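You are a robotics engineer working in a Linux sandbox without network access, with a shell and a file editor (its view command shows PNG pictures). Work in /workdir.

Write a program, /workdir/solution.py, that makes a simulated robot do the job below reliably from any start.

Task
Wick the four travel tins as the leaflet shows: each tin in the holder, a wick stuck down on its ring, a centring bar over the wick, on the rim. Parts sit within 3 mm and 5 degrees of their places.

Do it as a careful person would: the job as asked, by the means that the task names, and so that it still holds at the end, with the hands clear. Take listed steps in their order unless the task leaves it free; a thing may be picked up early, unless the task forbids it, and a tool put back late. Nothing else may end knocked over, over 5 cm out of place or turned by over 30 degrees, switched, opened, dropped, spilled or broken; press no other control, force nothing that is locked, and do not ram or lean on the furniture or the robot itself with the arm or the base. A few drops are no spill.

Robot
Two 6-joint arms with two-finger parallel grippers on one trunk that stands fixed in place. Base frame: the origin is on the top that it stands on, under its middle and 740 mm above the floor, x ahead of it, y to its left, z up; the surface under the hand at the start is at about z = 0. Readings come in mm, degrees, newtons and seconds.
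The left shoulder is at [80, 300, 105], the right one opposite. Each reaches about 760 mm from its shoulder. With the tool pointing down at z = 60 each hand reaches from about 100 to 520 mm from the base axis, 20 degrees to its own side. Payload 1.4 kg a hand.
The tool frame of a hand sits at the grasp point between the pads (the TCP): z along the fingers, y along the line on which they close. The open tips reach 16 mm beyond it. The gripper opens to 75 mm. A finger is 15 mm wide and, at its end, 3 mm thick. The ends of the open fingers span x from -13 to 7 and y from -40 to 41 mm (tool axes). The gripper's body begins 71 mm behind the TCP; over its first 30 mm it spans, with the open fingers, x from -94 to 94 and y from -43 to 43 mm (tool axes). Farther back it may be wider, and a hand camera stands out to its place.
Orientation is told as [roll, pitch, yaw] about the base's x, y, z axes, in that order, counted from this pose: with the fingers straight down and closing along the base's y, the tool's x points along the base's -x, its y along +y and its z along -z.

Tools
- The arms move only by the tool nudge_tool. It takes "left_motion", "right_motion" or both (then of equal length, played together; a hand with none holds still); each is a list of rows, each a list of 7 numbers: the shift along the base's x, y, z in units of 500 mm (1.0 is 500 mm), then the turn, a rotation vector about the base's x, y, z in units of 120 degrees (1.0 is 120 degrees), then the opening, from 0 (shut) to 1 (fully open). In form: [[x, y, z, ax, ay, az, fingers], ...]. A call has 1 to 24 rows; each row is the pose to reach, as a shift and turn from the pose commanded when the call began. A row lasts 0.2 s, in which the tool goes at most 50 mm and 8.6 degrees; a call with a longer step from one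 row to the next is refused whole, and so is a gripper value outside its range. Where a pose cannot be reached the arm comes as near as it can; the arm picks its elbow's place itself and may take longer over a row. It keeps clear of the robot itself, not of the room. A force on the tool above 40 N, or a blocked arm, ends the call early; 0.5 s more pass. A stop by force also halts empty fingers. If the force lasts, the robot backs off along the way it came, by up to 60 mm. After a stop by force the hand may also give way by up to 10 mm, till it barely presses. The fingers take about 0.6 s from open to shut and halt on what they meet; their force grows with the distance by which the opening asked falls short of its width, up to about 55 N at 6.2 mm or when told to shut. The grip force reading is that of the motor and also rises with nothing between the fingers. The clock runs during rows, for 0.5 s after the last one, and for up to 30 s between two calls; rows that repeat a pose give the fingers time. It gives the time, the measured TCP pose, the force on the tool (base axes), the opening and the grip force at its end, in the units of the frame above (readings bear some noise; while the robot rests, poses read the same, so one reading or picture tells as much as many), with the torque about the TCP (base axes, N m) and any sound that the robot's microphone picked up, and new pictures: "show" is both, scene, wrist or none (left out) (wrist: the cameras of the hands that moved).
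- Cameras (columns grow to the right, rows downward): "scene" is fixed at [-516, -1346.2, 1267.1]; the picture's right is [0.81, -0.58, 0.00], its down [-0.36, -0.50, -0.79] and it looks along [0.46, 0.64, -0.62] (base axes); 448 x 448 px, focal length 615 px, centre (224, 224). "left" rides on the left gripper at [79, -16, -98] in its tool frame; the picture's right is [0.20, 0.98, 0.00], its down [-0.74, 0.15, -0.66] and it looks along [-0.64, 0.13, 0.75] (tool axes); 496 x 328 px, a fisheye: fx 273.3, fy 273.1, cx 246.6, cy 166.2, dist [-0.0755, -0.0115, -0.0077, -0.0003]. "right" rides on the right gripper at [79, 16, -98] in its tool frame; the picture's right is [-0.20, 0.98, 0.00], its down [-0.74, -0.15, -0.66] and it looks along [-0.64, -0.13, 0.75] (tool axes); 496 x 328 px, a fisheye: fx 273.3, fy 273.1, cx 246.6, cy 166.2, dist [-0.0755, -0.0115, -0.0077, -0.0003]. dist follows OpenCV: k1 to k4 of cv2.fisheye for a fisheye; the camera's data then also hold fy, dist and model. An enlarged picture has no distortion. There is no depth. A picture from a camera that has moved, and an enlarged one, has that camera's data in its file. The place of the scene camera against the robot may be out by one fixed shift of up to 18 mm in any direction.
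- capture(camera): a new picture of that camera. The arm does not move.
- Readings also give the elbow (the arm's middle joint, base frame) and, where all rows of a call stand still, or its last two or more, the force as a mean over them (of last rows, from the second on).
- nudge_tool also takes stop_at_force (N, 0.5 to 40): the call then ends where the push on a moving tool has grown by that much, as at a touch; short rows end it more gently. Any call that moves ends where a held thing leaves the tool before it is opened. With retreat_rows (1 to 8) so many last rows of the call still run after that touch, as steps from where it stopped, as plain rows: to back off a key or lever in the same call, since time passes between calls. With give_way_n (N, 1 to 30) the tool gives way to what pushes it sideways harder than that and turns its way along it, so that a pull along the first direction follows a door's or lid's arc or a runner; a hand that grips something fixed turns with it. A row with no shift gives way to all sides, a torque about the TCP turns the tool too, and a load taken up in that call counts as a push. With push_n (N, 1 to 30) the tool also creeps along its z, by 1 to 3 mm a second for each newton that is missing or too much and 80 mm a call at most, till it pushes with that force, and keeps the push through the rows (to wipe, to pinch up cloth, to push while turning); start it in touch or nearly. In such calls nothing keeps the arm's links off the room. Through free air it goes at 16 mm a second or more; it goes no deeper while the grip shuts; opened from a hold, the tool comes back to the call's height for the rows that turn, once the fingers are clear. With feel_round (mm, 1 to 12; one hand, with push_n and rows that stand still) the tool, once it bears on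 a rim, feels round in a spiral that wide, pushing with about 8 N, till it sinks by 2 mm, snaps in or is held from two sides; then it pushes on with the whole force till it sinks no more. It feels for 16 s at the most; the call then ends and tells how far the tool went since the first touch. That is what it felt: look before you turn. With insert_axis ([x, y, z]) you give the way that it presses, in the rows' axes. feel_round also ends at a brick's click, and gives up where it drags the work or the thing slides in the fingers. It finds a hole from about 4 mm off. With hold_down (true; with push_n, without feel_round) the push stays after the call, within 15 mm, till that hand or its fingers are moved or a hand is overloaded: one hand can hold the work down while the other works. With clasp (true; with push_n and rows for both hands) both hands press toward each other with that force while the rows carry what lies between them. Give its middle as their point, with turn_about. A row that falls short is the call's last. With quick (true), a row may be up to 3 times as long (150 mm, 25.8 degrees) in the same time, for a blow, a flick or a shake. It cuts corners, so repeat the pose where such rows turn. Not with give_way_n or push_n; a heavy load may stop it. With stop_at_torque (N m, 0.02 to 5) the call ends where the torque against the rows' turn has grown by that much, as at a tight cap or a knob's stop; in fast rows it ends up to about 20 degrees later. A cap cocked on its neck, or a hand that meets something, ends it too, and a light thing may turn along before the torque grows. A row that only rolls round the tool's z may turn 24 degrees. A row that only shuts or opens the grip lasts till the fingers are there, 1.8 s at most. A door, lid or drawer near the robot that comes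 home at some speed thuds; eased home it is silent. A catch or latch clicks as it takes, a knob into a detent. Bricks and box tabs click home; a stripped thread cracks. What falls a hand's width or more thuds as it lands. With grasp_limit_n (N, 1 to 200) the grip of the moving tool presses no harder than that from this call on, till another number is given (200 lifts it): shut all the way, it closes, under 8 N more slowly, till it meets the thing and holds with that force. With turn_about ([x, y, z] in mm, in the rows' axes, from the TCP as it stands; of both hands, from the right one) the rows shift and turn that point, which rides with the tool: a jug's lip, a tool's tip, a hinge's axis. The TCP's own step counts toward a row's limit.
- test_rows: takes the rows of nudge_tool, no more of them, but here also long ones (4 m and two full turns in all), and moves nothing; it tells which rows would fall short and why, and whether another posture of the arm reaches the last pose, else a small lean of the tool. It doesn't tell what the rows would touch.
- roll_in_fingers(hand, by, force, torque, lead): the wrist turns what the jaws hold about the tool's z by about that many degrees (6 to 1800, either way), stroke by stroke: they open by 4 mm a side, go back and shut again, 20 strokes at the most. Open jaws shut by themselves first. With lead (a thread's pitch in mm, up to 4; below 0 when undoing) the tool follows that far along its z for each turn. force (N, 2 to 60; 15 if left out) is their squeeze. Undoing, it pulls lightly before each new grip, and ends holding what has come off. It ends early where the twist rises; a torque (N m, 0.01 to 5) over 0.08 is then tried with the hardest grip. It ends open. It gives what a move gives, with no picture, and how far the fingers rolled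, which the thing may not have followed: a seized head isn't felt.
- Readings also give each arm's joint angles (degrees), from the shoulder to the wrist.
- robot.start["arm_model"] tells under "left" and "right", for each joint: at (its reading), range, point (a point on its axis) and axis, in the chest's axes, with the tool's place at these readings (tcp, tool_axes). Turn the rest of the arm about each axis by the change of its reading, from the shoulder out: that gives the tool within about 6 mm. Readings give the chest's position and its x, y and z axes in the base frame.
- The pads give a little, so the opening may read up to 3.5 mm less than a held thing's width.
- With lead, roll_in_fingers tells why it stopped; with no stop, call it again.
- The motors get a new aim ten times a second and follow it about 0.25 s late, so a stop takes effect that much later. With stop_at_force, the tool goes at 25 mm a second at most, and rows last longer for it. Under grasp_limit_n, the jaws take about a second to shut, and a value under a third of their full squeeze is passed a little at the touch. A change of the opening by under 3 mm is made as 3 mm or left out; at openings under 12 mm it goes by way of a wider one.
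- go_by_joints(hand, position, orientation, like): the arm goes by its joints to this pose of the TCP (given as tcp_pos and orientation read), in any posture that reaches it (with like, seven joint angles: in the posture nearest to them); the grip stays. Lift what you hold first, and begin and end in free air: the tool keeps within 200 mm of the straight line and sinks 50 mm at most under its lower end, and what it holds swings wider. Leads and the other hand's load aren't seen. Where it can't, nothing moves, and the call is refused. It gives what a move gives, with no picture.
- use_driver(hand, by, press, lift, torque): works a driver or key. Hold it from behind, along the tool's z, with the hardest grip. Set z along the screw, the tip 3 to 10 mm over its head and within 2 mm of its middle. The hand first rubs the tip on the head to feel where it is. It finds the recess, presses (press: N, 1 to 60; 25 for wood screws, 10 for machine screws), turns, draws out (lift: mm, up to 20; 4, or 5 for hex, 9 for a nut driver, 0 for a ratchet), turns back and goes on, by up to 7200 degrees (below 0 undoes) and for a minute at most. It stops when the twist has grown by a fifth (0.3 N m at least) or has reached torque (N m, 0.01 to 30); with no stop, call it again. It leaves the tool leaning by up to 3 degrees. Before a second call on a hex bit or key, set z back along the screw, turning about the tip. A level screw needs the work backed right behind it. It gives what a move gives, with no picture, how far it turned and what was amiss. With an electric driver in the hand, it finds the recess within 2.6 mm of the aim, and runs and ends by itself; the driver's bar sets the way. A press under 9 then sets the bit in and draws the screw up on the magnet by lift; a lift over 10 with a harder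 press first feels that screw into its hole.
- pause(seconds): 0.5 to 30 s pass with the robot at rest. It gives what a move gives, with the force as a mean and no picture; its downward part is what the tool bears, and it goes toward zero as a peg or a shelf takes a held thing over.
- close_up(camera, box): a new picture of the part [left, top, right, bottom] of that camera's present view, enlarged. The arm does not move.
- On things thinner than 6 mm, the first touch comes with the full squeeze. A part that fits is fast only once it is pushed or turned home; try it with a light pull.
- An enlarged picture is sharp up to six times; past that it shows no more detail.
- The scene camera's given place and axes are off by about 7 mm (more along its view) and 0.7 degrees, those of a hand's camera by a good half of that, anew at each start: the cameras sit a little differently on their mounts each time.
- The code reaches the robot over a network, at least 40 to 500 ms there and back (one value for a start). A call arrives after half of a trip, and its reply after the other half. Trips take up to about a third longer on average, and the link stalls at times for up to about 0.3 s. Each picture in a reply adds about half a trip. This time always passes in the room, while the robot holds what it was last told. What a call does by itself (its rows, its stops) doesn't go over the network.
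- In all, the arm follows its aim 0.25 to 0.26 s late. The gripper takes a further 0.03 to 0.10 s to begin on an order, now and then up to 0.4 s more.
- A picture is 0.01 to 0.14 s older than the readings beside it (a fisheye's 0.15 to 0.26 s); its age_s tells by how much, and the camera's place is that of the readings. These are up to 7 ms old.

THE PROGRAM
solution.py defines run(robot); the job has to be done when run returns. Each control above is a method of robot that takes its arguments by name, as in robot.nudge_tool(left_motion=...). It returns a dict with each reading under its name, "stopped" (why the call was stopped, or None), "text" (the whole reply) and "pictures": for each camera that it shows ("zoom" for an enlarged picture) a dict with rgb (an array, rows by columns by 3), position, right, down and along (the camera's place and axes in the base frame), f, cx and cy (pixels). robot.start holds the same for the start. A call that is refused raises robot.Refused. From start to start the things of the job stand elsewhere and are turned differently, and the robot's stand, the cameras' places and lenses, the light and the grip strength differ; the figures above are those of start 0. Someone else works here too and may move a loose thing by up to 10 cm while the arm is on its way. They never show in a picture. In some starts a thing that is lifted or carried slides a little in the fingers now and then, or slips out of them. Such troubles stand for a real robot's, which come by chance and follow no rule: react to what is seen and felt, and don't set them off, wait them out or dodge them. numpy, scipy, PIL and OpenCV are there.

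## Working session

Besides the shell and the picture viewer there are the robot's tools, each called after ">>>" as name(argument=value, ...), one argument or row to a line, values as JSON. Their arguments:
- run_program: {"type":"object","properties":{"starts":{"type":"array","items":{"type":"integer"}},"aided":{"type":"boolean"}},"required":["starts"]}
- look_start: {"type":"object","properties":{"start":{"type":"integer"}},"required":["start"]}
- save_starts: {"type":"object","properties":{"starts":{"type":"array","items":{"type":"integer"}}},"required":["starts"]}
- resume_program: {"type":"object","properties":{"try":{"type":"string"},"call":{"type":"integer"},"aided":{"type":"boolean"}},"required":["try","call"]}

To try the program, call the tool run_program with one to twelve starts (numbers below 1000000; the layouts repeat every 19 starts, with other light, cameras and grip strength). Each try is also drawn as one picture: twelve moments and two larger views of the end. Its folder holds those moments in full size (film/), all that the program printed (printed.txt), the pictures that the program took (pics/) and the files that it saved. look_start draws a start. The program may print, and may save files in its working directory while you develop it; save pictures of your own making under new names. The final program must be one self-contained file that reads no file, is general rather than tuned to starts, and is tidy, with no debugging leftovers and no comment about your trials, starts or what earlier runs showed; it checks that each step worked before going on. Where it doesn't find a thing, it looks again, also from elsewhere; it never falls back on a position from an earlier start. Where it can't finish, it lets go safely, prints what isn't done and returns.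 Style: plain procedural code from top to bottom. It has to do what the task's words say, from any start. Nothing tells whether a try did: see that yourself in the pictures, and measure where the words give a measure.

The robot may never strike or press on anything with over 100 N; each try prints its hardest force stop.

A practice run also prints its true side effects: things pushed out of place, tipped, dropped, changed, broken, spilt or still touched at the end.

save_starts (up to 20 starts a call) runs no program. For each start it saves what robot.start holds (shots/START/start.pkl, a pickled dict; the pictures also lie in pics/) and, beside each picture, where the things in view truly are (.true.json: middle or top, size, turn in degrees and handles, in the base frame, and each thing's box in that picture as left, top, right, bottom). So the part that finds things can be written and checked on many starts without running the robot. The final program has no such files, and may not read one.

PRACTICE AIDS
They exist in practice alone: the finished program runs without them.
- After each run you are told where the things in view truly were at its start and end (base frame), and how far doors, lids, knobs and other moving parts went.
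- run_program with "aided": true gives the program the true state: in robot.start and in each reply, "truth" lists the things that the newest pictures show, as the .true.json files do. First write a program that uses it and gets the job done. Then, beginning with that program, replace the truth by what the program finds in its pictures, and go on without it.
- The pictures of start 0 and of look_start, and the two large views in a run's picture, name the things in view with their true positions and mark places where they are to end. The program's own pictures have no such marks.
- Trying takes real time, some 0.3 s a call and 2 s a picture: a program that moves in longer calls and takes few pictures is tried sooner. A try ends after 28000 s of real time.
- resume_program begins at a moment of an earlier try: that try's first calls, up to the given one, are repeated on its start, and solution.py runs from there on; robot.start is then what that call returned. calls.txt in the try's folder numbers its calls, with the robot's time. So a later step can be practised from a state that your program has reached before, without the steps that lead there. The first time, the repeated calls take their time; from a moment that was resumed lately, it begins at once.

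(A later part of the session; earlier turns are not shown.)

```bash
cd /workdir/dev; cat p4_measure.py p5_plan.py
```

```text
# ---------------------------------------------------------------- measuring things closely

def tin_edges(eye):
    """The edges of a tin that an eye at this place of the tin's frame sees."""
    rim = circle([0, 0, TIN_HEIGHT], TIN_RADIUS, 96, RIM_EDGE)
    far = unit(rim[0][:, :2]) @ unit(eye[:2]) < -0.7
    edges = [only(rim, ~far), (*only(rim, far)[:2], ANY_EDGE)]
    for ring in (circle([0, 0, TIN_FLOOR], RING_OUTSIDE, 32, DARK_EDGE), circle([0, 0, TIN_FLOOR], RING_INSIDE, 32, LIGHT_EDGE)):
        edges.append(only(ring, np.hypot(*seen_at(eye, ring[0], TIN_HEIGHT).T[:2]) < TIN_RADIUS - 2))
    return edges


def flank_edges(eye, radius, low, high, count, look_as):
    """The two sides of an upright rod."""
    side = radius * unit(np.cross([0, 0, 1], eye))
    return [line(side + [0, 0, low], side + [0, 0, high], count, look_as), line([0, 0, high] - side, [0, 0, low] - side, count, look_as)]


def tip_edge(eye):
    """The rounded end of a wick."""
    centre = np.array([0, 0, WICK_LENGTH - WICK_RADIUS])
    side = unit(np.cross([0, 0, 1], eye - centre))
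    up = np.cross(unit(eye - centre), side)
    angle = np.linspace(-0.8, 0.8, 7)[:, None]
    return centre + WICK_RADIUS * (up * np.cos(angle) + side * np.sin(angle)), side * np.cos(angle) - up * np.sin(angle), ANY_EDGE


def wick_edges(eye):
    tab = circle([0, 0, TAB_TOP], TAB_RADIUS, 64, ANY_EDGE)
    facing = unit(tab[0][:, :2]) @ unit(eye[:2])
    return [only(tab, (facing < 0.5) & (facing > -0.95)), tip_edge(eye), *flank_edges(eye, WICK_RADIUS, 10, WICK_LENGTH - 4, 24, ANY_EDGE)]


def seen_at(eye, points, height):
    """Where the lines of sight through these points pass a height."""
    return points + (eye - points) * (height - points[:, 2:]) / (eye[2] - points[:, 2:])


def bar_edges(eye):
    """The outline of a bar, and the top of its hub."""
    top = circle([0, 0, BAR_HEIGHT], HUB_RADIUS, 40, ANY_EDGE)
    far = top[0][:, :2] @ eye[:2] < HUB_RADIUS ** 2
    edges = [only(top, ~far & (np.arange(40) % 2 == 0)), circle([0, 0, BAR_HEIGHT], HOLE_RADIUS, 10, DARK_EDGE)]
    for edge in [(*only(top, far)[:2], ORANGE_EDGE), *flank_edges(eye, HUB_RADIUS, ARM_TOP, BAR_HEIGHT, 6, ORANGE_EDGE)]:
        edges.append(only(edge, abs(seen_at(eye, edge[0], ARM_TOP - 1)[:, 1]) > ARM_HALF_WIDTH + 2))
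    for points, tangents, look_as in rectangle(ARM_LENGTH, ARM_HALF_WIDTH, ARM_TOP, 1.6, ORANGE_EDGE):
        facing = (eye - points[0]) @ np.cross(tangents[0], [0, 0, 1])
        if facing > 0 and abs(tangents[0, 1]) > 0.5:
            points[:, 2] = 0
        elif facing > 10:
            look_as = WOOD_EDGE
        hub = np.min([np.hypot(*seen_at(eye, points, height).T[:2]) for height in np.linspace(ARM_TOP, BAR_HEIGHT, 6)], 0)
        edges.append(only((points, tangents, look_as), hub > HUB_RADIUS + 2))
    return edges


def box(half_x, half_y, low, high):
    return np.array([(a * half_x, b * half_y, z) for a in (-1, 0, 1) for b in (-1, 1) for z in (low, high)])


# For each kind of thing: its edges and convex bodies; the blocks that it fills (half length, half width, rounding, height);
# the opening to take it with and the widths read on it; the height of the fingertips on it and the tool's best tilt;
# the turn that leaves it the same; its height in a pocket; and the gaps over that place to arrive at, to aim from and to be in by.
KINDS = {
    "tin": {"edges": tin_edges, "spot": spot_tins, "bodies": [cylinder(TIN_RADIUS, 0, TIN_HEIGHT)],
            "blocks": [(0, 0, TIN_RADIUS, TIN_HEIGHT)], "opening": 75, "width": (50, 61), "tips": 15, "tilt": 5,
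            "period": 15, "seat": POCKET_FLOOR, "gaps": (52, 17, 9)},
    "wick": {"edges": wick_edges, "spot": spot_wicks,
             "bodies": [cylinder(TAB_RADIUS, 0, TAB_TOP, 8), *(cylinder(WICK_RADIUS, z, z + 22, 3) for z in (0, 34, 68))],
             "blocks": [(0, 0, 3, WICK_LENGTH)], "opening": 24, "width": (0.6, 4), "tips": 53, "tilt": 11,
             "period": 15, "seat": POCKET_FLOOR + TIN_FLOOR, "gaps": (55, 8, 0)},
    "bar": {"edges": bar_edges, "spot": spot_bars,
            "bodies": [box(ARM_LENGTH, ARM_HALF_WIDTH, 0, ARM_TOP), cylinder(HUB_RADIUS, 0, BAR_HEIGHT, 8)],
            "blocks": [(ARM_LENGTH, ARM_HALF_WIDTH, 0, ARM_TOP), (0, 0, HUB_RADIUS, BAR_HEIGHT)], "opening": 36, "width": (14.5, 20),
            "tips": 4.5, "tilt": 5, "period": 180, "seat": POCKET_FLOOR + TIN_HEIGHT - LIP_DEPTH, "gaps": (72, 13, 5)},
}


def bodies_of(thing):
    return [apply(thing["pose"], body) for body in KINDS[thing["kind"]]["bodies"]]


def in_pocket(index):
    """The things that have been put in a pocket, by their kind."""
    return {thing["kind"]: thing for thing in WORLD["things"] if thing["pocket"] == index}


def measure(view, kind, guess, sizes, bodies=(), pivot=None):
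    """A thing's pose in a view and the share of its edges found, from a guess and the doubt in it (mm and degrees, about a pivot)."""
    pivot = frame(guess[:3, 3]) if pivot is None else pivot
    to_pivot, from_pivot = inverse(view["camera"]) @ pivot, inverse(pivot) @ guess

    def placing(change):
        return to_pivot @ frame(change[:3], turn(change[3:])) @ from_pivot

    def edges_at(change):
        return KINDS[kind]["edges"](inverse(placing(change))[:3, 3])

    hidden = hand_mask(view) | outline_mask(view, bodies)
    scale = view["f"] / np.linalg.norm(placing(np.zeros(6))[:3, 3])
    starts = np.random.default_rng(0).normal(size=(int(60 * sizes[0] ** 2), 6)) * sizes
    rough = rough_fits(view, edges_at(np.zeros(6)), np.array([placing(start) for start in starts]), 1.2 * scale)
    reaches = [max(3, round(scale * reach)) for reach in (2.5, 1.6, 1, 0.7, 0.5, 0.5)]
    fits = [fit_shape(view, edges_at(start), placing, np.diag(np.square(sizes)), reaches, hidden, start)
            for start in [np.zeros(6), *starts[np.argsort(-rough)[:4]]]]
    change, _, agree, share = max(fits, key=lambda fit: fit[2])
    return view["camera"] @ placing(change), share if agree >= 25 else 0


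# ---------------------------------------------------------------- planning

TURNS, TILTS = np.arange(0, 360, 15), np.array([-20, -10, 0, 6, 11, 17, 23, 29, 35])
NO_WAY, DETOUR = 1000.0, 60.0


def hand_balls(hand, opening):
    """Balls (x, y, z, radius) in the tool's frame that the hand fills."""
    finger = [(2, 2, 13, 3), (-1, 3, 3, 6), (-5, 6, -10, 10), (-11, 10, -28, 17), (-18, 14, -48, 23), (-25, 15, -62, 27)]
    balls = [(x, side * (opening / 2 + y), z, radius) for x, y, z, radius in finger for side in (-1, 1)]
    balls += [(x, side * 18, -92, 31) for x in (-20, -65) for side in (-1, 1)]
    return np.array(balls + [(-44, 0, -135, 40), (-44, 0, -175, 45), (35, 0, -105, 25), (*ARMS[hand]["mount"][:2, 3], -105, 30)])


def blocks_of(things):
    """What stands on the table, as rows of x, y, yaw, half length, half width, rounding and top."""
    placed = [(WORLD["holder"], (45, 195, 0, HOLDER_TOP)), (WORLD["plate"], (100, 30, 0, PLATE_TOP))]
    placed += [(thing["pose"], block) for thing in things for block in KINDS[thing["kind"]]["blocks"]]
    return [(*pose[:2, 3], bearing(pose[:, 0]), *block[:3], pose[2, 3] + block[3]) for pose, block in placed]


def distances(points, blocks):
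    """From each point to each block."""
    x, y, yaw, length, width, rounding, top = np.array(blocks).T
    east, north = points[..., :1] - x, points[..., 1:2] - y
    along = abs(east * np.cos(np.radians(yaw)) + north * np.sin(np.radians(yaw))) - length
    across = abs(north * np.cos(np.radians(yaw)) - east * np.sin(np.radians(yaw))) - width
    beside = np.hypot(np.maximum(along, 0), np.maximum(across, 0)) - rounding
    above = points[..., 2:] - top
    return np.hypot(np.maximum(beside, 0), np.maximum(above, 0)) + np.minimum(np.maximum(beside, above), 0)


def map_clutter(views):
    """Note how far each place lies from what is neither bare table nor a part of the job."""
    grid, shares = top_view(views, 0, cell=5)
    known = distances(grid, blocks_of(WORLD["things"])).min(-1) < 14
    other = (shares[..., SEEN] - shares[..., GREEN] > 0.6) & ~known
    other = cv2.morphologyEx(other.astype(np.uint8), cv2.MORPH_OPEN, np.ones((11, 11), np.uint8)) > 0
    WORLD["clutter"] = 5 * (distance_transform_edt(~other) - distance_transform_edt(other))
    WORLD["seen"] = shares[..., SEEN]


def from_map(name, points):
    cells = (points[..., :2] - TABLE_MIDDLE + TABLE_HALF) / 5
    return map_coordinates(WORLD[name], np.moveaxis(cells, -1, 0), order=1, mode="nearest")


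def crowding(hand, poses, balls, things):
    """For each tool pose a cost for coming near to anything, and the least clearance."""
    points = balls[:, :3] @ poses[:, :3, :3].transpose(0, 2, 1) + poses[:, None, :3, 3]
    other = HANDS[hand == "left"]
    robot = [(*base_of(hand)[:2], 0, 0, 0, 53, 135), (*base_of(other)[:2], 0, 0, 0, 65, 450),
             (*(base_of(hand) + base_of(other))[:2] / 2 - [60, 0], 0, 0, 0, 50, 600)]
    clear = (distances(points, blocks_of(things) + robot) - balls[:, 3:]).min(1)
    beside = from_map("clutter", points) - balls[:, 3]
    clear = np.c_[clear, (beside + points[..., 2] / 2.7).min(1) - 3]
    cost = np.square(np.maximum(0, 20 - clear)).sum(1) / 8 + np.maximum(0, 25 - beside.min(1)) / 6
    return cost, clear.min(1)


def pose_costs(hand, tools, shifts, opening, things):
    """A cost for each tool pose, by its joint limits and its clearance there and at some shifts from there."""
    poses = np.array([tools] * len(shifts))
    for row, shift in zip(poses, shifts):
        row[:, :3, 3] += shift
    angles, margin = posture(hand, poses.reshape(-1, 4, 4))
    cost, clear = crowding(hand, poses.reshape(-1, 4, 4), hand_balls(hand, opening), things)
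    cost += np.square(np.maximum(0, 9 - margin)) / 2 + np.square(angles[:, 5] / 40) + NO_WAY * ((margin < 2) | (clear < 0))
    return cost.reshape(len(shifts), -1).max(0)


def grip_pose(kind, pose, turned, tilt):
    """The tool's pose on an upright thing. Unless in line with a bar, the fingers stay above its arms."""
    tips = KINDS[kind]["tips"] if turned % KINDS[kind]["period"] == 0 else ARM_TOP + 2
    pads = tips + 8 * np.cos(np.radians(tilt)) + 6 * abs(np.sin(np.radians(tilt)))
    return tool_pose(pose[:3, 3] + [0, 0, pads], bearing(pose[:, 0]) + turned, tilt) @ frame([0, 0, -8])


def backed_off(tool, by=52):
    return tool @ frame([0, 0, -by])


def grip_costs(hand, kind, pose, things, gap=0):
    """Costs of all turns and tilts of the tool on a thing at this pose, which is carried to or from a gap above it."""
    if np.linalg.norm(pose[:3, 3] - base_of(hand)) > 640:
        return np.full((len(TURNS), len(TILTS)), NO_WAY)
    tools = np.array([grip_pose(kind, pose, turned, tilt) for turned in TURNS for tilt in TILTS])
    shifts = [0, -52 * tools[:, :3, 2], [0, 0, max(gap, 12)]]
    costs = pose_costs(hand, tools, shifts, KINDS[kind]["opening"], things)
    for neighbour in (thing for thing in things if thing["kind"] == kind == "wick"):
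        apart = neighbour["pose"][:3, 3] - pose[:3, 3]
        costs += 25 * ((abs(tools[:, :3, 1] @ apart) < 20) & (np.linalg.norm(apart) < 70))
    return costs.reshape(len(TURNS), len(TILTS))


def best_grip(kind, taking, putting):
    """The cost, turn and tilt of the best grip for both taking a thing and putting it down, in any of its like turns."""
    like = range(0, len(TURNS), KINDS[kind]["period"] // 15)
    costs = taking + np.min([np.roll(putting, step, 0) for step in like], 0) + np.square((TILTS - KINDS[kind]["tilt"]) / 5)
    costs += 8 * (TURNS % KINDS[kind]["period"] > 0)[:, None]
    turned, tilt = np.unravel_index(costs.argmin(), costs.shape)
    return costs[turned, tilt], TURNS[turned], TILTS[tilt]


def others(thing=None, index=None):
    """All things but this one and those in this pocket."""
    return [each for each in WORLD["things"] if each is not thing and (index is None or each["pocket"] != index)]


def seat(kind, index, holder=None):
    """The pose that a thing is to have in a pocket."""
    return (WORLD["holder"] if holder is None else holder) @ frame([0, (index - 1.5) * POCKET_PITCH, KINDS[kind]["seat"]])


def plan_transfer(kind, things, pockets):
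    """Choose the next thing and its pocket. Gives the hand, the thing, the turn and tilt of the grip, and the pose and pocket to go to."""
    taking = [{hand: grip_costs(hand, kind, thing["pose"], others(thing)) for hand in HANDS} for thing in things]
    putting = [{hand: grip_costs(hand, kind, seat(kind, index), others(index=index), KINDS[kind]["gaps"][0]) for hand in HANDS}
               for index in pockets]
    plans = [[min((*best_grip(kind, take[hand], put[hand]), hand) for hand in HANDS) for put in putting] for take in taking]
    costs = np.array([[plan[0] for plan in row] for row in plans]) + [[20 * thing["failures"]] for thing in things]
    pairs = sorted(zip(*linear_sum_assignment(np.minimum(costs, 2 * DETOUR))), key=lambda pair: costs[pair])
    for row, column in pairs:
        cost, turned, tilt, hand = plans[row][column]
        if cost > DETOUR and kind != "wick":
            detour = plan_detour(things[row], taking[row], putting[column])
            if detour[0] + DETOUR / 2 < min(cost, NO_WAY):
                return detour[1:]
        if cost < NO_WAY:
            return hand, things[row], turned, tilt, seat(kind, pockets[column]), pockets[column]
    return None


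def plan_mending(thing):
    """The plan for taking hold of a thing that sits wrongly in its pocket."""
    kind, index = thing["kind"], thing["pocket"]
    _, turned, tilt, hand = min((*best_grip(kind, *(grip_costs(hand, kind, pose, others(index=index))
                                                    for pose in (thing["pose"], seat(kind, index)))), hand) for hand in HANDS)
    return hand, thing, turned, tilt, seat(kind, index), index


def free_places(thing, hands):
    """Poses on bare table for setting a thing down, those handiest to these hands first."""
    places = np.array([(x, y, 0.0) for x in range(100, 480, 20) for y in range(-600, 600, 20)])
    room = np.minimum(distances(places, blocks_of(others(thing))).min(1), from_map("clutter", places) - 20)
    cost = sum(np.square((np.linalg.norm(places - base_of(hand), axis=1) - 310) / 60) for hand in hands)
    cost += np.square(np.maximum(0, 85 - room) / 10)
    cost[(room < 50) | (from_map("seen", places) < 0.9)] = np.inf
    poses = []
    while cost.min() < np.inf and len(poses) < 3:
        place = places[cost.argmin()]
        poses.append(frame(place, turn([0, 0, bearing(place - base_of(hands[-1]))])))
        cost[np.linalg.norm(places - place, axis=1) < 70] = np.inf
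    return poses


def plan_detour(thing, taking, putting):
    """The best plan for setting a thing down on the way, to be taken anew; its cost comes first."""
    kind, plans = thing["kind"], [(NO_WAY,)]
    for giver in (hand for hand in HANDS if taking[hand].min() < NO_WAY):
        taker = min(HANDS, key=lambda hand: best_grip(kind, 0, putting[hand])[0])
        for pose in free_places(thing, (giver, taker)):
            cost, turned, tilt = best_grip(kind, taking[giver], grip_costs(giver, kind, pose, others(thing), 40))
            cost += best_grip(kind, grip_costs(taker, kind, pose, others(thing)), putting[taker])[0]
            plans.append((cost, giver, thing, turned, tilt, pose, None))
    return min(plans, key=lambda plan: plan[0])


def best_putting(hand, pose, index, gap):
    """Of the like turns of a pose, the one in which the hand can best put down what it holds."""
    thing = ARMS[hand]["held"]
    poses = np.array([pose @ frame(rotation=turn([0, 0, angle])) for angle in range(0, 360, KINDS[thing["kind"]]["period"])])
    tools = poses @ inverse(thing["grip"])
    costs = pose_costs(hand, tools, [0, -52 * tools[:, :3, 2], [0, 0, gap]], KINDS[thing["kind"]]["opening"], others(thing, index))
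    if costs.min() > 1.5 * NO_WAY:
        raise Setback(f"the {thing['kind']} cannot be put down as it is held")
    return poses[costs.argmin()]


def swing(hand, angles):
    """Go to these joint readings, turning all joints evenly."""
    start = read_angles(hand)
    poses = forward(hand, np.linspace(start, angles, 9))[0]
    steps = np.array([difference(*pair) for pair in zip(poses[1:], poses)])
    count = 8 * max(np.linalg.norm(steps[:, :3], axis=1).max() / 36, np.linalg.norm(steps[:, 3:], axis=1).max() / 7)
    follow(hand, forward(hand, np.linspace(start, angles, int(count) + 2)[1:])[0])


def drawn_in(hand, pose, height, pull):
    """Joint readings for a pose that is raised to a height and pulled towards the middle of the arm's reach."""
    out = (pose[:3, 3] - base_of(hand)) * [1, 1, 0]
    shift = unit(out) * np.clip(270 - np.linalg.norm(out), -pull, pull) + [0, 0, max(0, height - pose[2, 3])]
    limits = ARMS[hand]["range"]
    return np.clip(posture(hand, shifted(pose, shift))[0][0], limits[:, 0] + 2.5, limits[:, 1] - 2.5)


def travel(hand, goal):
    """Go to a pose by the best of several routes over what stands on the table."""
    arm = ARMS[hand]
    arm["parked"] = False
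    balls = hand_balls(hand, WORLD["now"][hand + "_opening"])
    if arm["held"]:
        load = apply(arm["held"]["grip"], np.vstack(KINDS[arm["held"]["kind"]]["bodies"]))
        balls = np.vstack([balls, np.c_[load, np.ones(len(load))]])
    start, end = read_angles(hand), drawn_in(hand, goal, 0, 0)
    routes = [[start, end]]
    for height in (0, 105, 150, 205):
        first, last = ([drawn_in(hand, pose, height, pull) for pull in (0, 50, 150)] for pose in (true_pose(hand), goal))
        routes += [[start, a, b, end] for a in first for b in last]

    def route_cost(route):
        counts = [int(abs(b - a).max() / 2.5) + 2 for a, b in zip(route, route[1:])]
        poses = true_poses(hand, np.vstack([np.linspace(a, b, count) for a, b, count in zip(route, route[1:], counts)]), arm["errors"])
        cost, clear = crowding(hand, poses, balls, others(arm["held"]))
        lowest = (poses[:, 2, :3] @ balls[:, :3].T + poses[:, 2, 3:] - balls[:, 3]).min(1)
        cost += np.square(np.maximum(0, 48 - lowest)) / 8 + 200 * (clear < 4)
        steps = np.linalg.norm(np.diff(poses[:, :3, 3], axis=0), axis=1) + np.linalg.norm(np.diff(poses[:, :3, 0], axis=0), axis=1) * 80
        return steps @ (2 + cost[1:]) + 60 * len(route)

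    for angles in min(routes, key=route_cost)[1:]:
        if abs(angles - read_angles(hand)).max() > 1:
            swing(hand, angles)
```

```bash
cd /workdir/dev; cat p6_steps.py; cat dbg.py
```

```text
# ---------------------------------------------------------------- looking over the table

# Poses about an arm's base: distance, angle towards the other arm, height, turn of the tool and its tilt.
OUTLOOKS = [(230, -45, 170, 85, 0), (200, -70, 170, 0, 2), (200, -35, 170, 0, 2), (200, 0, 170, 0, 2), (200, 30, 170, 0, 2),
            (210, 55, 170, 15, 2), (230, 45, 170, -85, 0), *((330, angle, 210, 0, 18) for angle in (60, 35, 10, -15, -40, -65))]
DRAWN_BACK, PARKED = (240, -20, 180, 0, 5), (240, -60, 180, 0, 5)


def around(hand, distance, angle, height, turned, tilt):
    side = 1 if hand == "right" else -1
    return tool_pose(base_of(hand) + turn([0, 0, side * angle]) @ [distance, 0, height], side * (angle + turned), tilt)


def park(hand):
    if not ARMS[hand]["parked"]:
        travel(hand, around(hand, *PARKED))
        ARMS[hand]["parked"] = True


def survey():
    """Look over the whole table with both hands, learn the arms' errors from the holder, and find the parts."""
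    views = {hand: [] for hand in HANDS}
    for hand in HANDS:
        move(hand, around(hand, *DRAWN_BACK))
    for hand in HANDS:
        set_fingers(hand, 75)
        for outlook in [*OUTLOOKS, PARKED]:
            swing(hand, posture(hand, around(hand, *outlook))[0][0])
            if outlook != PARKED:
                views[hand].append(look(hand))
        ARMS[hand]["parked"] = True
        find_fingertips(hand, views[hand])
        calibrate(hand)
        learn_table_colour(hand, views[hand])
    every = views["left"] + views["right"]
    for view in every:
        update_camera(view)
    holders = spot_holder(every)
    if not holders:
        raise Setback("the holder was not found")
    WORLD["holder"] = holders[0][1] @ frame(rotation=turn([0, 0, -90]))
    points = apply(WORLD["holder"], np.vstack([edge[0] for edge in holder_edges()]))

    def shown(view):
        places = project(view, points)
        visible = in_picture(view, places) & (sample(colour_classes(view)[..., SEEN], places) > 0)
        return (visible * 300 / np.linalg.norm(points - view["camera"][:3, 3], axis=1)).sum()

    for view in sorted(every, key=shown, reverse=True):
        if shown(view) > 30:
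            sight_holder(view)
    if not all(ARMS[hand]["views"] for hand in HANDS):
        raise Setback("the holder's edges were not made out")
    for view in every:
        update_camera(view)
    for kind in KINDS:
        take_stock(kind, every)
    map_clutter(every)


def ground(position):
    """The height of what a loose thing stands on at this place."""
    blocks = np.array(blocks_of([]))
    return max([0.0, *blocks[distances(np.r_[position[:2], 0], blocks) <= 0, -1]])


def upright(pose, height):
    return frame([*pose[:2, 3], height], turn([0, 0, bearing(pose[:, 0])]))


def loose(kind):
    return [thing for thing in WORLD["things"] if thing["kind"] == kind and thing["pocket"] is None]


def take_stock(kind, views, middle=TABLE_MIDDLE, half=TABLE_HALF):
    """Put what the views show within a window in the place of the loose things that were noted there."""
    if kind == "wick":
        plates = spot_plate(views, middle, np.add(half, 150))
        WORLD["plate"] = plates[0][1] if plates else WORLD["plate"]
    gone = [thing for thing in loose(kind) if (abs(thing["pose"][:2, 3] - middle[:2]) < half).all()]
    WORLD["things"] = [thing for thing in WORLD["things"] if not any(thing is each for each in gone)]
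    for _, pose in KINDS[kind]["spot"](views, middle, np.add(half, 50)):
        known = [thing for thing in WORLD["things"] if thing["kind"] == kind]
        if len(known) < 4 and all(np.linalg.norm(thing["pose"][:2, 3] - pose[:2, 3]) > 30 for thing in known):
            failures = [thing["failures"] for thing in gone if np.linalg.norm(thing["pose"][:2, 3] - pose[:2, 3]) < 30]
            level = ground(pose[:3, 3])
            WORLD["things"].append({"kind": kind, "pose": upright(pose, level), "level": level, "pocket": None,
                                    "astray": False, "failures": sum(failures)})


def look_again(kind, place=None):
    """Look anew for things of a kind, round a place or else all over the table."""
    outlooks = [(hand, around(hand, *outlook)) for hand in HANDS for outlook in OUTLOOKS]
    if place is not None:
        def off_target(outlook):
            camera = outlook[1] @ ARMS[outlook[0]]["mount"]
            aim = camera[:3, 3] - camera[:3, 2] * camera[2, 3] / camera[2, 2] * 0.75
            return np.linalg.norm(aim[:2] - place[:2])
        hand = min(HANDS, key=lambda hand: np.linalg.norm(place - base_of(hand)) + 100 * ARMS[hand]["parked"])
        own = [outlook for outlook in outlooks if outlook[0] == hand]
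        outlooks = [outlook for outlook in own if off_target(outlook) <= sorted(map(off_target, own))[3]]
    views = []
    for hand, pose in outlooks:
        park(HANDS[hand == "left"])
        set_fingers(hand, 75)
        travel(hand, pose)
        views.append(look(hand))
    take_stock(kind, views, *(() if place is None else (place, (130, 130))))


# ---------------------------------------------------------------- taking and putting down

def size_up(hand, thing):
    """Measure a thing that stands in front of the hand, and learn from its height. Tells whether it is there."""
    guess = upright(thing["pose"], thing["level"])
    for _ in range(2):
        view = look_closer(hand, np.vstack(bodies_of(dict(thing, pose=guess))), 16)
        pose, share = measure(view, thing["kind"], guess, (5, 5, 3.5, 0.6, 0.6, 6))
        note("size_up", share, difference(pose, guess))
        if share < 0.55:
            return False
        if np.linalg.norm(pose[:3, 3] - guess[:3, 3]) < 7:
            break
        middle = np.vstack(bodies_of(dict(thing, pose=pose))).mean(0)
        levelled = seen_at(view["camera"][:3, 3], middle[None], middle[2] - pose[2, 3] + thing["level"])[0]
        guess = upright(shifted(pose, levelled - middle), thing["level"])
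    seen = inverse(view["camera"]) @ pose
    learn_from(view, np.array([0, 0, guess[2, 3] - pose[2, 3], 0, 0, 0]), np.diag([1e5, 1e5, 3, 1e5, 1e5, 1e5]))
    thing["pose"] = view["camera"] @ seen
    return True


def close_on(hand, thing):
    """Shut the fingers on a thing, which they draw to their middle."""
    set_fingers(hand, 0, grasp_limit_n=30)
    if not grips(hand, thing["kind"]):
        raise Setback(f"the fingers missed the {thing['kind']}")
    thing["grip"] = inverse(true_pose(hand)) @ thing["pose"]
    thing["grip"][1, 3] = 0
    thing.update(pocket=None, origin=upright(thing["pose"], thing["level"]))
    ARMS[hand]["held"] = thing


def approach(hand, kind, pose, turned, tilt):
    """Bring the open hand over a thing's place, with the other hand out of the way."""
    park(HANDS[hand == "left"])
    set_fingers(hand, KINDS[kind]["opening"])
    travel(hand, backed_off(grip_pose(kind, pose, turned, tilt)))


def take(hand, thing, turned, tilt):
    """Bring the fingers round a thing, measuring it on the way, and shut them."""
    kind = thing["kind"]
    approach(hand, kind, thing["pose"], turned, tilt)
    there = size_up(hand, thing)
    for _ in range(2):
        goal = grip_pose(kind, thing["pose"], turned, tilt)
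        if not there or posture(hand, np.array([goal, backed_off(goal, 40)]))[1].min() < 0:
            break
        settle(hand, backed_off(goal, 40), 3)
        move(hand, goal, stop_at_force=14)
        there = size_up(hand, thing)
        goal = grip_pose(kind, thing["pose"], turned, tilt)
        if there and np.linalg.norm(goal[:3, 3] - true_pose(hand)[:3, 3]) < 9:
            settle(hand, goal, 1.5)
            close_on(hand, thing)
            return
        move(hand, backed_off(true_pose(hand), 45))
    raise Setback(f"the {kind} is not where it was")


def lift(hand):
    tool = true_pose(hand)
    follow(hand, [reading_for(hand, pose) for pose in (shifted(tool, [0, 0, 10]), backed_off(tool, 30), backed_off(tool))])


def measure_held(view, thing):
    """Find how the thing sits in the fingers by now."""
    tool = view["camera"] @ inverse(ARMS[view["hand"]]["mount"])
    for sizes in ((1.5, 0.7, 2, 0.8, 1, 6), (5, 1, 6, 2, 10, 14)):
        pose, share = measure(view, thing["kind"], tool @ thing["grip"], sizes, pivot=tool)
        note("held", share, difference(inverse(tool) @ pose, thing["grip"]))
        if share > 0.55:
            thing["pose"], thing["grip"] = pose, inverse(tool) @ pose
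            return


def measure_tin(view, index, bodies):
    """The pose of the tin in a pocket, lined up with the holder, or None if it is not there."""
    guess = seat("tin", index)
    pose, share = measure(view, "tin", guess, (2.5, 2.5, 1.5, 0.5, 0.5, 0.1), bodies)
    note("tin", share, difference(pose, guess))
    return frame(pose[:3, 3], guess[:3, :3]) if share > 0.45 else None


def aim(hand, place, index, gap):
    """Bring the held thing to a gap above its place, as the hand's camera shows both. Gives the place as seen."""
    thing = ARMS[hand]["held"]
    kind = thing["kind"]
    for _ in range(3):
        points = np.vstack(bodies_of(thing))
        if index is not None and kind == "tin":
            holder = sight_holder(look(hand))
            note("holder", None if holder is None else difference(holder, WORLD["holder"]))
            place = place if holder is None else frame(seat(kind, index, holder)[:3, 3], place[:3, :3])
        elif index is not None:
            points = np.vstack([points, *bodies_of(in_pocket(index)["tin"])])
        view = look_closer(hand, points)
        measure_held(view, thing)
        if index is not None and kind != "tin":
            tin = measure_tin(view, index, bodies_of(thing))
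            if tin is not None:
                place = frame(apply(tin, [0, 0, KINDS[kind]["seat"] - POCKET_FLOOR]), place[:3, :3])
            elif gap == KINDS[kind]["gaps"][0]:
                in_pocket(index)["tin"].update(pocket=None, astray=True)
                raise Setback(f"no tin is seen under the {kind}")
        if KINDS[kind]["period"] < 180:
            place = upright(frame(place[:3, 3], thing["pose"][:3, :3]), place[2, 3])
        goal = shifted(place, [0, 0, gap]) @ inverse(thing["grip"])
        miss = difference(shifted(place, [0, 0, gap]), thing["pose"])
        note("aim", gap, miss, dict(kind=kind, pose=thing["pose"], place=place, camera=view["camera"]))
        settle(hand, goal, 2)
        if np.linalg.norm(miss) < 6:
            break
    return place


def lower(hand, place, gaps, force):
    """Ease the held thing down through these gaps, then on till it bears. Gives how far above the place it ends."""
    thing = ARMS[hand]["held"]
    for gap in gaps:
        move(hand, shifted(place, [0, 0, gap]) @ inverse(thing["grip"]))
    note("crept", difference(thing["pose"], place))
    for beyond in (4, 6, 8):
        reply = move(hand, shifted(place, [0, 0, -beyond]) @ inverse(thing["grip"]), stop_at_force=force)
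        height = thing["pose"][2, 3] - place[2, 3]
        note("lower", bool(reply["stopped"]), difference(thing["pose"], place), reply[hand + "_wrist_force"])
        if reply["stopped"] and (height < 3.5 or beyond > 4):
            break
    return height


def let_go(hand):
    thing, ARMS[hand]["held"] = ARMS[hand]["held"], None
    set_fingers(hand, KINDS[thing["kind"]]["opening"])
    move(hand, backed_off(true_pose(hand)))


def stick_down(hand):
    """Press the held wick's tab on. Tells whether the force showed that it bears."""
    for _ in range(4):
        force = play(hand, [shifted(read_pose(hand), [0, 0, -2])] * 3)[hand + "_wrist_force"]
        note("stick", force)
        if force[2] > 7:
            return True
    return False


def inspect(hand, thing, index):
    """Look whether a thing is in a pocket in front of the hand. If so, note it there, and what share of the tolerance it is off."""
    kind = thing["kind"]
    place = seat(kind, index)
    if kind == "tin":
        holder = sight_holder(look(hand))
        place = place if holder is None else seat(kind, index, holder)
    near = np.linalg.norm(thing["pose"][:3, 3] - place[:3, 3]) < 8
    thing["pose"] = upright(thing["pose"] if near else place, place[2, 3])
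    view = look_closer(hand, np.vstack([*bodies_of(thing), apply(seat("tin", index), KINDS["tin"]["bodies"][0])]))
    if kind != "tin":
        tin = measure_tin(view, index, bodies_of(thing))
        place = place if tin is None else shifted(tin, [0, 0, KINDS[kind]["seat"] - POCKET_FLOOR])
    for angle in range(0, KINDS[kind]["period"], 20):
        guess = upright(thing["pose"], place[2, 3]) @ frame(rotation=turn([0, 0, angle]))
        pose, share = measure(view, kind, guess, (2, 2, 1.5 if kind == "tin" else 0.3, 2, 2, 6))
        miss = apply(inverse(place), pose[:3, 3])
        lean = np.degrees(np.arccos(min(1, pose[:3, 2] @ place[:3, 2])))
        twist = wrap(bearing(pose[:, 0]) - bearing(place[:, 0]), 180) if kind == "bar" else 0
        note("sits", share, miss, lean, twist, dict(kind=kind, pose=pose, place=place, camera=view["camera"]))
        if share > 0.55:
            off = max(np.hypot(*miss[:2]) / 3, abs(miss[2]) / 5, lean / 5, abs(twist) / 5)
            thing.update(pose=pose, pocket=index, level=KINDS[kind]["seat"], off=off, stuck=False)
            return True
    thing["pocket"] = None
    return False


def bring_over(hand, index):
    """Carry the held thing to its pocket, and line it up high above its place."""
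    thing = ARMS[hand]["held"]
    high = KINDS[thing["kind"]]["gaps"][0]
    place = best_putting(hand, seat(thing["kind"], index), index, high)
    travel(hand, shifted(place, [0, 0, high]) @ inverse(thing["grip"]))
    return aim(hand, place, index, high)


def put_in(hand, place, index):
    """Put the held thing in its place in a pocket, from above it."""
    thing = ARMS[hand]["held"]
    kind = thing["kind"]
    _, low, entry = KINDS[kind]["gaps"]
    for _ in range(4):
        move(hand, shifted(place, [0, 0, low]) @ inverse(thing["grip"]), stop_at_force=8)
        place = aim(hand, place, index, low)
        if lower(hand, place, range(low - 2, entry - 1, -2), 8) < 4 or kind == "wick":
            stuck = kind == "wick" and stick_down(hand)
            let_go(hand)
            if not inspect(hand, thing, index):
                raise Setback(f"the {kind} is not seen in its place")
            thing["stuck"] = stuck
            return
    raise Setback(f"the {kind} does not go into its place")


def put_down(hand, pose):
    """Set the held thing down at a pose outside the pockets."""
    thing = ARMS[hand]["held"]
    place = best_putting(hand, pose, None, 50)
    travel(hand, shifted(place, [0, 0, 50]) @ inverse(thing["grip"]))
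    lower(hand, aim(hand, place, None, 12), [], 5)
    thing["level"] = pose[2, 3]
    let_go(hand)


def transfer(hand, thing, turned, tilt, pose, index):
    """Take a thing and put it in a pocket, or without one at a pose on the table."""
    inside = thing["pocket"] is not None
    thing["astray"] = True
    take(hand, thing, turned, tilt)
    if not inside:
        lift(hand)
    if index is None:
        put_down(hand, pose)
    else:
        put_in(hand, best_putting(hand, pose, index, 0) if inside else bring_over(hand, index), index)
    thing["astray"] = False


# ---------------------------------------------------------------- the job

def free_hands():
    """Set down what is held, a wick where it came from, and draw the fingers back from the work."""
    for hand in HANDS:
        thing = ARMS[hand]["held"]
        if thing:
            kind = thing["kind"]
            rise = KINDS[kind]["seat"] + KINDS[kind]["gaps"][0] - thing["pose"][2, 3]
            move(hand, shifted(true_pose(hand), [0, 0, max(rise, 0)]))
            put_down(hand, thing["origin"] if kind == "wick" else [*free_places(thing, [hand]), thing["origin"]][0])
        elif ARMS[hand]["opening"] == 0:
            set_fingers(hand, min(75, WORLD["now"][hand + "_opening"] + 30))
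            move(hand, backed_off(true_pose(hand), 30))


def waiting(kind):
    """The pockets whose turn it is for this kind of thing."""
    before = list(KINDS)[:list(KINDS).index(kind)]
    return [index for index in range(4) if kind not in in_pocket(index) and all(each in in_pocket(index) for each in before)]


def find_again(thing):
    """Look for a thing that went astray, first in a pocket that it was over, then round about."""
    kind, place = thing["kind"], thing["pose"][:3, 3]
    thing.update(pocket=None, astray=False, failures=thing["failures"] + 1)
    for index in waiting(kind):
        if np.linalg.norm((pocket(index) - place)[:2]) < 45:
            hand, _, turned, tilt, pose, _ = plan_mending(dict(thing, pose=seat(kind, index), pocket=index))
            approach(hand, kind, pose, turned, tilt)
            if inspect(hand, thing, index):
                return
    look_again(kind, place)


def needs_mending(thing):
    if thing["pocket"] is None or thing["failures"] > 4:
        return False
    if thing["kind"] == "wick":
        return not thing["stuck"]
    return thing["off"] > (0.57 if thing["kind"] == "bar" and thing["failures"] < 3 else 0.8)


def next_plan(kind):
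    for thing in WORLD["things"]:
        if thing["kind"] == kind and needs_mending(thing):
            thing["failures"] += 1
            return plan_mending(thing)
    return plan_transfer(kind, loose(kind), waiting(kind)) if waiting(kind) and loose(kind) else None


def next_step(searches):
    """Do what comes next in the leaflet's order, or look for its parts. Tells whether there was anything to do."""
    free_hands()
    for thing in [thing for thing in WORLD["things"] if thing["astray"]]:
        find_again(thing)
    for kind in KINDS:
        plan = next_plan(kind)
        if plan:
            note("PLAN", kind, plan[0], plan[1]["pose"][:2, 3], *plan[2:4], plan[4][:2, 3], plan[5])
            transfer(*plan)
            return True
        if waiting(kind) and searches[kind] < 2:
            searches[kind] += 1
            look_again(kind)
            return True
    return False


def withdraw():
    """Let go of whatever is held, and take the hands away."""
    for _ in range(3):
        try:
            free_hands()
            for hand in HANDS:
                park(hand)
            return
        except Setback as setback:
            print(f"Trying again: {setback}.")


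def report():
    faults = []
    for index in range(4):
        things = in_pocket(index)
        faults += [f"pocket {index + 1} has no {kind}" for kind in KINDS if kind not in things]
        faults += [f"the {kind} in pocket {index + 1} may be off its place" for kind in things if things[kind]["off"] > 1]
        if "wick" in things and not things["wick"]["stuck"]:
            faults.append(f"the wick in pocket {index + 1} may not be stuck down")
    print("Not done: " + "; ".join(faults) + "." if faults else "All four tins are wicked.")


def run(robot):
    WORLD.update(robot=robot, now=robot.start, things=[], plate=frame([0, 0, -1000]))
    for hand in HANDS:
        set_up_arm(hand)
    for _ in range(3):
        try:
            survey()
            break
        except Setback as setback:
            print(f"Trying again: {setback}.")
    else:
        print("Not done: the holder was not found, and nothing was moved.")
        return
    note("STOCK", [len(loose(kind)) for kind in KINDS])
    searches = dict.fromkeys(KINDS, 0)
    for _ in range(50):
        try:
            if not next_step(searches):
                break
        except Setback as setback:
            print(f"Trying again: {setback}.")
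    withdraw()
    report()


import pickle as _pk, traceback as _tb, time as _time
np.set_printoptions(suppress=True,linewidth=200,precision=1)
_LOG=[]; _NOTES=[]; _VIEWS=[]
_call=call
def call(name, **a):
    r=_call(name, **a)
    _LOG.append((name,a,{k:v for k,v in r.items() if k not in('pictures','arm_model')}))
    if r.get('stopped') and 'stop_at_force' not in a: note('STOPPED',r['stopped'])
    extra=[l for l in r['text'].split('\n') if not l.startswith(('left_','right_','chest','clock','stop')) and 'joints allow' not in l and l.strip()]
    if extra and name=='nudge_tool': note('TEXT',extra)
    return r
_RECS=[]
def note(*a):
    if isinstance(a[-1],dict): _RECS.append(dict(a[-1],tag=a[0],args=a[1:-1],n=len(_LOG),v=len(_VIEWS)-1,truth=_LOG[-1][2].get('truth'))); a=a[:-1]
    _NOTES.append(f"{len(_LOG)} v{len(_VIEWS)-1} t{WORLD['now']['clock']:.0f} "+' '.join(f'{x:.2f}' if isinstance(x,float) else str(x) for x in a))
_as_view=as_view
def as_view(hand,picture):
    v=_as_view(hand,picture); v['n']=len(_LOG)
    d={k:x for k,x in v.items() if k!='image'}; d['mount']=ARMS[hand]['mount'].copy(); d['errors']=ARMS[hand]['errors'].copy(); d['things']=[dict(t) for t in WORLD['things']]
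    d['rgb']=cv2.imencode('.png',v['rgb'])[1]
    _VIEWS.append(d)
    return v
_print=print
def print(*a): note('PRINT',*a); _print(len(_LOG),*a)
_run=run
def run(robot):
    t0=_time.process_time()
    try: _run(robot)
    except Exception: print(_tb.format_exc()[-700:])
    finally:
        _print('clock',WORLD['now']['clock'],'calls',len(_LOG),'views',len(_VIEWS),'cpu',round(_time.process_time()-t0))
        open('notes.txt','w').write('\n'.join(_NOTES)+'\n')
        _pk.dump(dict(log=_LOG,recs=_RECS,views=_VIEWS,arms={h:{k:v for k,v in a.items() if k!='views'} for h,a in ARMS.items()},world={k:v for k,v in WORLD.items() if k not in('robot','now')}),open('log.pkl','wb'))
```

```bash
cd /workdir; ls; ls runs 2>/dev/null | tail -30; cat dev/tr.py dev/show.py dev/sub.py dev/c17.py dev/c18.py dev/off.py dev/su.py; ls start0 start0/pics
```

```text
dev
pics
runs
shots
solution.py
start0
015_start19
015_start21
015_start22
015_start24
015_start25
015_start26
015_start28
015_start30
016_start27
016_start29
016_start31
016_start32
016_start33
016_start34
016_start35
016_start36
016_start37
016_start39
016_start42
016_start46
017_start48
017_start51
017_start54
017_start55
017_start58
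017_start61
017_start63
017_start64
017_start66
017_start70
import pickle,sys
# tr.py run from to name : calls with truth of things by name
D=pickle.load(open(f'../runs/{sys.argv[1]}/log.pkl','rb')); a,b=int(sys.argv[2]),int(sys.argv[3]); nm=sys.argv[4] if len(sys.argv)>4 else None
N={}
for l in open(f'../runs/{sys.argv[1]}/notes.txt'): N.setdefault(int(l.split()[0]),[]).append(l.rstrip().split(' ',1)[1][:150])
last=set()
for i in range(a-1,min(b,len(D['log']))):
    n,ar,r=D['log'][i]
    h='left' if 'left_motion' in ar else 'right'
    if n=='nudge_tool' and '-q' not in sys.argv: print(i+1,h[0],len(ar[h+'_motion']),r[h+'_tcp_pos'],r[h+'_orientation'],r[h+'_opening'],'F',r[h+'_wrist_force'][2],(r['stopped'] or '')[16:70])
    if nm and r.get('truth'):
        cur={(tuple(int(x) for x in t['centre']),int(t['yaw']),t['tilt']) for t in r['truth'] if nm in t['name']}
        if cur-last: print(i+1,'   truth',*sorted(cur-last))
        last|=cur
    for l in N.get(i+1,[]): print(i+1,'  ',l)
from off import *
def setup(run):
    m=load(); D=views('/workdir/runs/'+run); init(m,int(run.split('start')[1])); m.WORLD.update(D['world'])
    for h in m.HANDS: m.ARMS[h].update(D['arms'][h])
    return m,D
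def use(m,v): m.ARMS[v['hand']]['mount']=v['mount']; m.ARMS[v['hand']]['errors']=v['errors']; m.WORLD['things']=v['things']
def edges(m,v,kind,p): return m.apply(p,np.vstack([e[0] for e in m.KINDS[kind]['edges'](m.apply(m.inverse(p),v['camera'][:3,3]))]))
if __name__=='__main__':
    ims=[]; cols=3
    for a in sys.argv[1:]:
        if 'start' in a: m,D=setup(a); continue
        if a[0]=='c': cols=int(a[1:]); continue
        v=D['views'][int(a.rstrip('r'))]; use(m,v); sc=400/v['rgb'].shape[1]; im=cv2.resize(v['rgb'][:,:,::-1],None,fx=sc,fy=sc,interpolation=cv2.INTER_AREA)
        if a[-1]!='r':
            for t in v['things']: dots(m,v,edges(m,v,t['kind'],t['pose'])[::2],im,sc)
        cv2.putText(im,a,(3,14),0,0.5,(0,255,255),1); ims.append(im)
    mont(ims,cols)
def sub(f,*pairs):
    s=open(f).read()
    for a,b in zip(pairs[::2],pairs[1::2]):
        assert s.count(a)==1,(f,a,s.count(a)); s=s.replace(a,b)
    open(f,'w').write(s)
def between(f,a,b,new):
    s=open(f).read(); i=s.index(a); j=s.index(b,i+1) if b else len(s); open(f,'w').write(s[:i]+new+s[j:])
from show import *
from multiprocessing import Pool
import os
def one(run):
    m,D=setup(run); W=m.WORLD; W['things']=[dict(t) for t in D['views'][26]['things']]; out=[]; m.note=lambda *a:None
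    for kind in m.KINDS:
        for _ in range(8):
            P=[i for i in range(4) if kind not in m.in_pocket(i)]
            if not P: break
            pl=m.plan_transfer(kind,m.loose(kind),P) if m.loose(kind) else None
            if pl is None: out.append(kind+' NO PLAN'); break
            h,t,tu,ti,pose,i=pl
            c=m.grip_costs(h,kind,t['pose'],m.others(t))[tu//15,list(m.TILTS).index(ti)]
            if c>22 or i is None: out.append(f"{kind} {h[0]} {t['pose'][:2,3].round()} {tu} {ti} ->{i} c{round(c)}")
            t['pose']=pose; t['pocket']=i
    return run[-2:]+' '+'; '.join(out)
runs={int(r.split('start')[1])%19:os.path.basename(r) for r in sorted(glob.glob('../runs/01[56]*'))}
with Pool(os.cpu_count()) as p:
    for l in p.map(one,runs.values()): print(l)
from show import *
from multiprocessing import Pool
import os
NM={'tin':'travel tin','wick':'tabbed wick','bar':'centring bar'}
def one(run):
    m,D=setup(run); V=D['views'][:26]; st=int(run.split('start')[1]); m.note=lambda *a:None
    for h in m.HANDS:
        later=[v for v in D['views'][26:] if v['hand']==h]
        if later: m.ARMS[h]['errors']=later[0]['errors']
    for v in V: m.update_camera(v)
    bp=m.best_places; m.best_places=lambda g,s,least,apart: bp(g,s,0.15,apart)
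    hc={1:(320,-75),10:(220,125),13:(320,-275)}.get(st%19,(320,-175)); H=m.WORLD['holder']; R=H[:3,:3]*np.sign(H[0,0]); R[2,2]=1; loc=lambda p:(R.T@(p-H[:3,3])+[*hc,0])[:2]
    T={}
    for n,a,r in D['log'][:64]:
        for t in r.get('truth') or []: T[t['name'],tuple(t['centre'][:2])]=1
    out=run[-2:]
    for k in NM:
        tr=np.array([c for n,c in T if n==NM[k]]); c=m.KINDS[k]['spot'](V,m.TABLE_MIDDLE,m.TABLE_HALF)
        real=[s for s,p in c if np.linalg.norm(tr-loc(p[:3,3]),axis=1).min()<22]; ph=[(s,loc(p[:3,3])) for s,p in c if np.linalg.norm(tr-loc(p[:3,3]),axis=1).min()>=22]
        out+=f" | {k} {len(real)} {min(real):.2f} ph "+(f"{ph[0][0]:.2f} {ph[0][1].round()}" if ph else '-')
    return out
with Pool(2) as p:
    for l in p.map(one,[os.path.basename(r) for r in sorted(glob.glob('../runs/01[5-9]*'))]): print(l)
"""offline helpers"""
import sys,pickle,types,glob,time,numpy as np,cv2
from truth import start,truth
from mont import mont
from scipy.ndimage import gaussian_filter
def load(parts=None):
    parts=parts or sorted(glob.glob('/workdir/dev/p[0-9]_*.py'))
    m=types.ModuleType('sol'); exec(compile(''.join(open(p).read() for p in parts),'sol','exec'),m.__dict__); m.note=print; return m
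def init(m,S):
    st=start(S%19); m.WORLD.clear(); m.WORLD.update(robot=types.SimpleNamespace(start=st),now=st,things=[],plate=m.frame([0,0,-1000]))
    for h in m.HANDS: m.set_up_arm(h)
def views(path):
    D=pickle.load(open(path+'/log.pkl','rb'))
    for v in D['views']:
        if v['rgb'].ndim<3: v['rgb']=cv2.imdecode(v['rgb'],1)
        v['image']=gaussian_filter(v['rgb'].astype(np.float32),(.6,.6,0)); v.pop('classes',None)
    return D
def dots(m,view,P,im=None,sc=1.5,col=(255,0,255)):
    if im is None: im=cv2.resize(view['rgb'][:,:,::-1],None,fx=sc,fy=sc,interpolation=cv2.INTER_CUBIC)
    for q in m.project(view,P):
        if np.all(np.abs(q)<3000): cv2.circle(im,(int((q[0]*sc-.5)*16),int((q[1]*sc-.5)*16)),14,col,-1,cv2.LINE_AA,4)
    return im
PAL=np.array([[60,130,40],[200,200,200],[60,170,210],[0,0,0],[0,0,0]],np.float32)
def paint(sh): return np.clip(sh[...,:5]@PAL+(1-sh[...,5:])*[90,0,60],0,255).astype(np.uint8)
np.set_printoptions(suppress=True,linewidth=200,precision=2)
from show import *
# su.py run kind views... : re-run the size_up measure on a view
m,D=setup(sys.argv[1]); kind=sys.argv[2]; ims=[]
for a in sys.argv[3:]:
    v=D['views'][int(a)]; use(m,v); mid=m.on_level(v,np.array(v['rgb'].shape[1::-1])/2,10)
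    t=min([t for t in v['things'] if t['kind']==kind],key=lambda t:np.linalg.norm(t['pose'][:3,3]-mid))
    g=m.upright(t['pose'],t['level']); p,s=m.measure(v,kind,g,(5,5,3.5,0.6,0.6,6)); print(a,s,m.difference(p,g))
    sc=400/v['rgb'].shape[1]; im=cv2.resize(v['rgb'][:,:,::-1],None,fx=sc,fy=sc,interpolation=cv2.INTER_AREA)
    dots(m,v,edges(m,v,kind,p),im,sc); ims.append(im)
mont(ims,3)
start0:
pics

start0/pics:
000_left.json
000_left.png
000_right.json
000_right.png
000_scene.json
000_scene.png
```

View /workdir/start0/pics/000_scene.png

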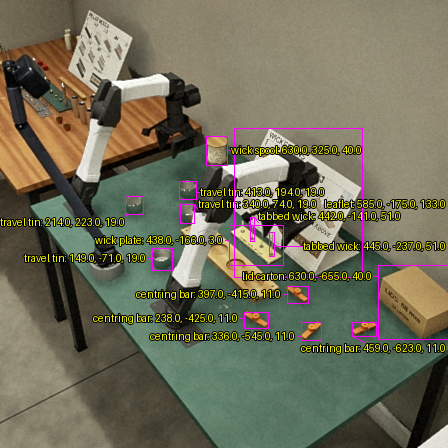

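```bash
cd /workdir/dev; grep -n "PLAN\|PRINT\|STOP\|TEXT" ../runs/017_start48/notes.txt | cut -c1-260 | head -30
```

```text
2:62 v25 t80 PLAN tin left [140. 490.] 75 6 [215. 170.] 2
14:85 v33 t130 PLAN tin left [284. 498.] 45 6 [215.  80.] 1
26:111 v41 t163 PLAN tin left [340. 292.] 0 11 [215. -10.] 0
41:140 v51 t197 PLAN tin left [ -4. 140.] 180 0 [215. 260.] 3
42:142 v51 t202 TEXT ["left hand out of reach, approached as far as the arm can: row 7 (row 7: the arm would meet the robot's body; short by 4.0 mm and 2.0 degrees)"]
43:143 v51 t203 TEXT ["left hand out of reach, approached as far as the arm can: row 1 (row 1: the arm would meet the robot's body; short by 14.0 mm and 8.0 degrees)"]
44:144 v51 t204 TEXT ["left hand out of reach, approached as far as the arm can: row 1 (row 1: the arm would meet the robot's body; short by 14.0 mm and 7.0 degrees)"]
46:146 v52 t205 TEXT ["left hand out of reach, approached as far as the arm can: row 1 (row 1: the arm would meet the robot's body; short by 12.0 mm and 7.0 degrees)"]
47:147 v52 t206 TEXT ["left hand out of reach, approached as far as the arm can: row 1 (row 1: the arm would meet the robot's body; short by 11.0 mm and 7.0 degrees)"]
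48:148 v52 t207 TEXT ["left hand out of reach, approached as far as the arm can: row 1 (row 1: the arm would meet the robot's body; short by 11.0 mm and 7.0 degrees)"]
49:149 v52 t208 TEXT ["left hand out of reach, approached as far as the arm can: row 1 (row 1: the arm would meet the robot's body; short by 12.0 mm and 7.0 degrees)"]
50:150 v52 t209 TEXT ["left hand out of reach, approached as far as the arm can: row 1 (row 1: the arm would meet the robot's body; short by 13.0 mm and 7.0 degrees)"]
52:153 v53 t213 TEXT ["left hand out of reach, approached as far as the arm can: row 6 (row 6: the arm would meet the robot's body; short by 10.0 mm and 6.0 degrees)"]
53:154 v53 t214 TEXT ["left hand out of reach, approached as far as the arm can: row 1 (row 1: the arm would meet the robot's body; short by 13.0 mm and 7.0 degrees)"]
54:155 v53 t215 TEXT ["left hand out of reach, approached as far as the arm can: row 1 (row 1: the arm would meet the robot's body; short by 13.0 mm and 7.0 degrees)"]
55:156 v53 t216 TEXT ["left hand out of reach, approached as far as the arm can: row 1 (row 1: the arm would meet the robot's body; short by 12.0 mm and 7.0 degrees)"]
56:157 v53 t217 TEXT ["left hand out of reach, approached as far as the arm can: row 1 (row 1: the arm would meet the robot's body; short by 16.0 mm and 7.0 degrees)"]
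58:159 v54 t218 PRINT Trying again: the tin is not where it was.
59:169 v58 t234 PLAN tin left [ 71.  204.9] 330 -10 [215. 260.] 3
61:171 v59 t239 PRINT Trying again: the tin is not where it was.
62:181 v63 t254 PLAN tin left [ 71.  204.9] 330 -10 [215. 260.] 3
64:183 v64 t259 PRINT Trying again: the tin is not where it was.
65:193 v68 t274 PLAN tin left [ 71.  204.9] 330 -10 [215. 260.] 3
67:195 v69 t280 PRINT Trying again: the tin is not where it was.
68:205 v73 t294 PLAN tin left [ 71.  204.9] 330 -10 [215. 260.] 3
70:207 v74 t299 PRINT Trying again: the tin is not where it was.
71:217 v78 t314 PLAN tin left [ 71.  204.9] 330 -10 [215. 260.] 3
73:219 v79 t320 PRINT Trying again: the tin is not where it was.
74:229 v83 t335 PLAN tin left [ 71.  204.9] 330 -10 [215. 260.] 3
76:231 v84 t340 PRINT Trying again: the tin is not where it was.
```

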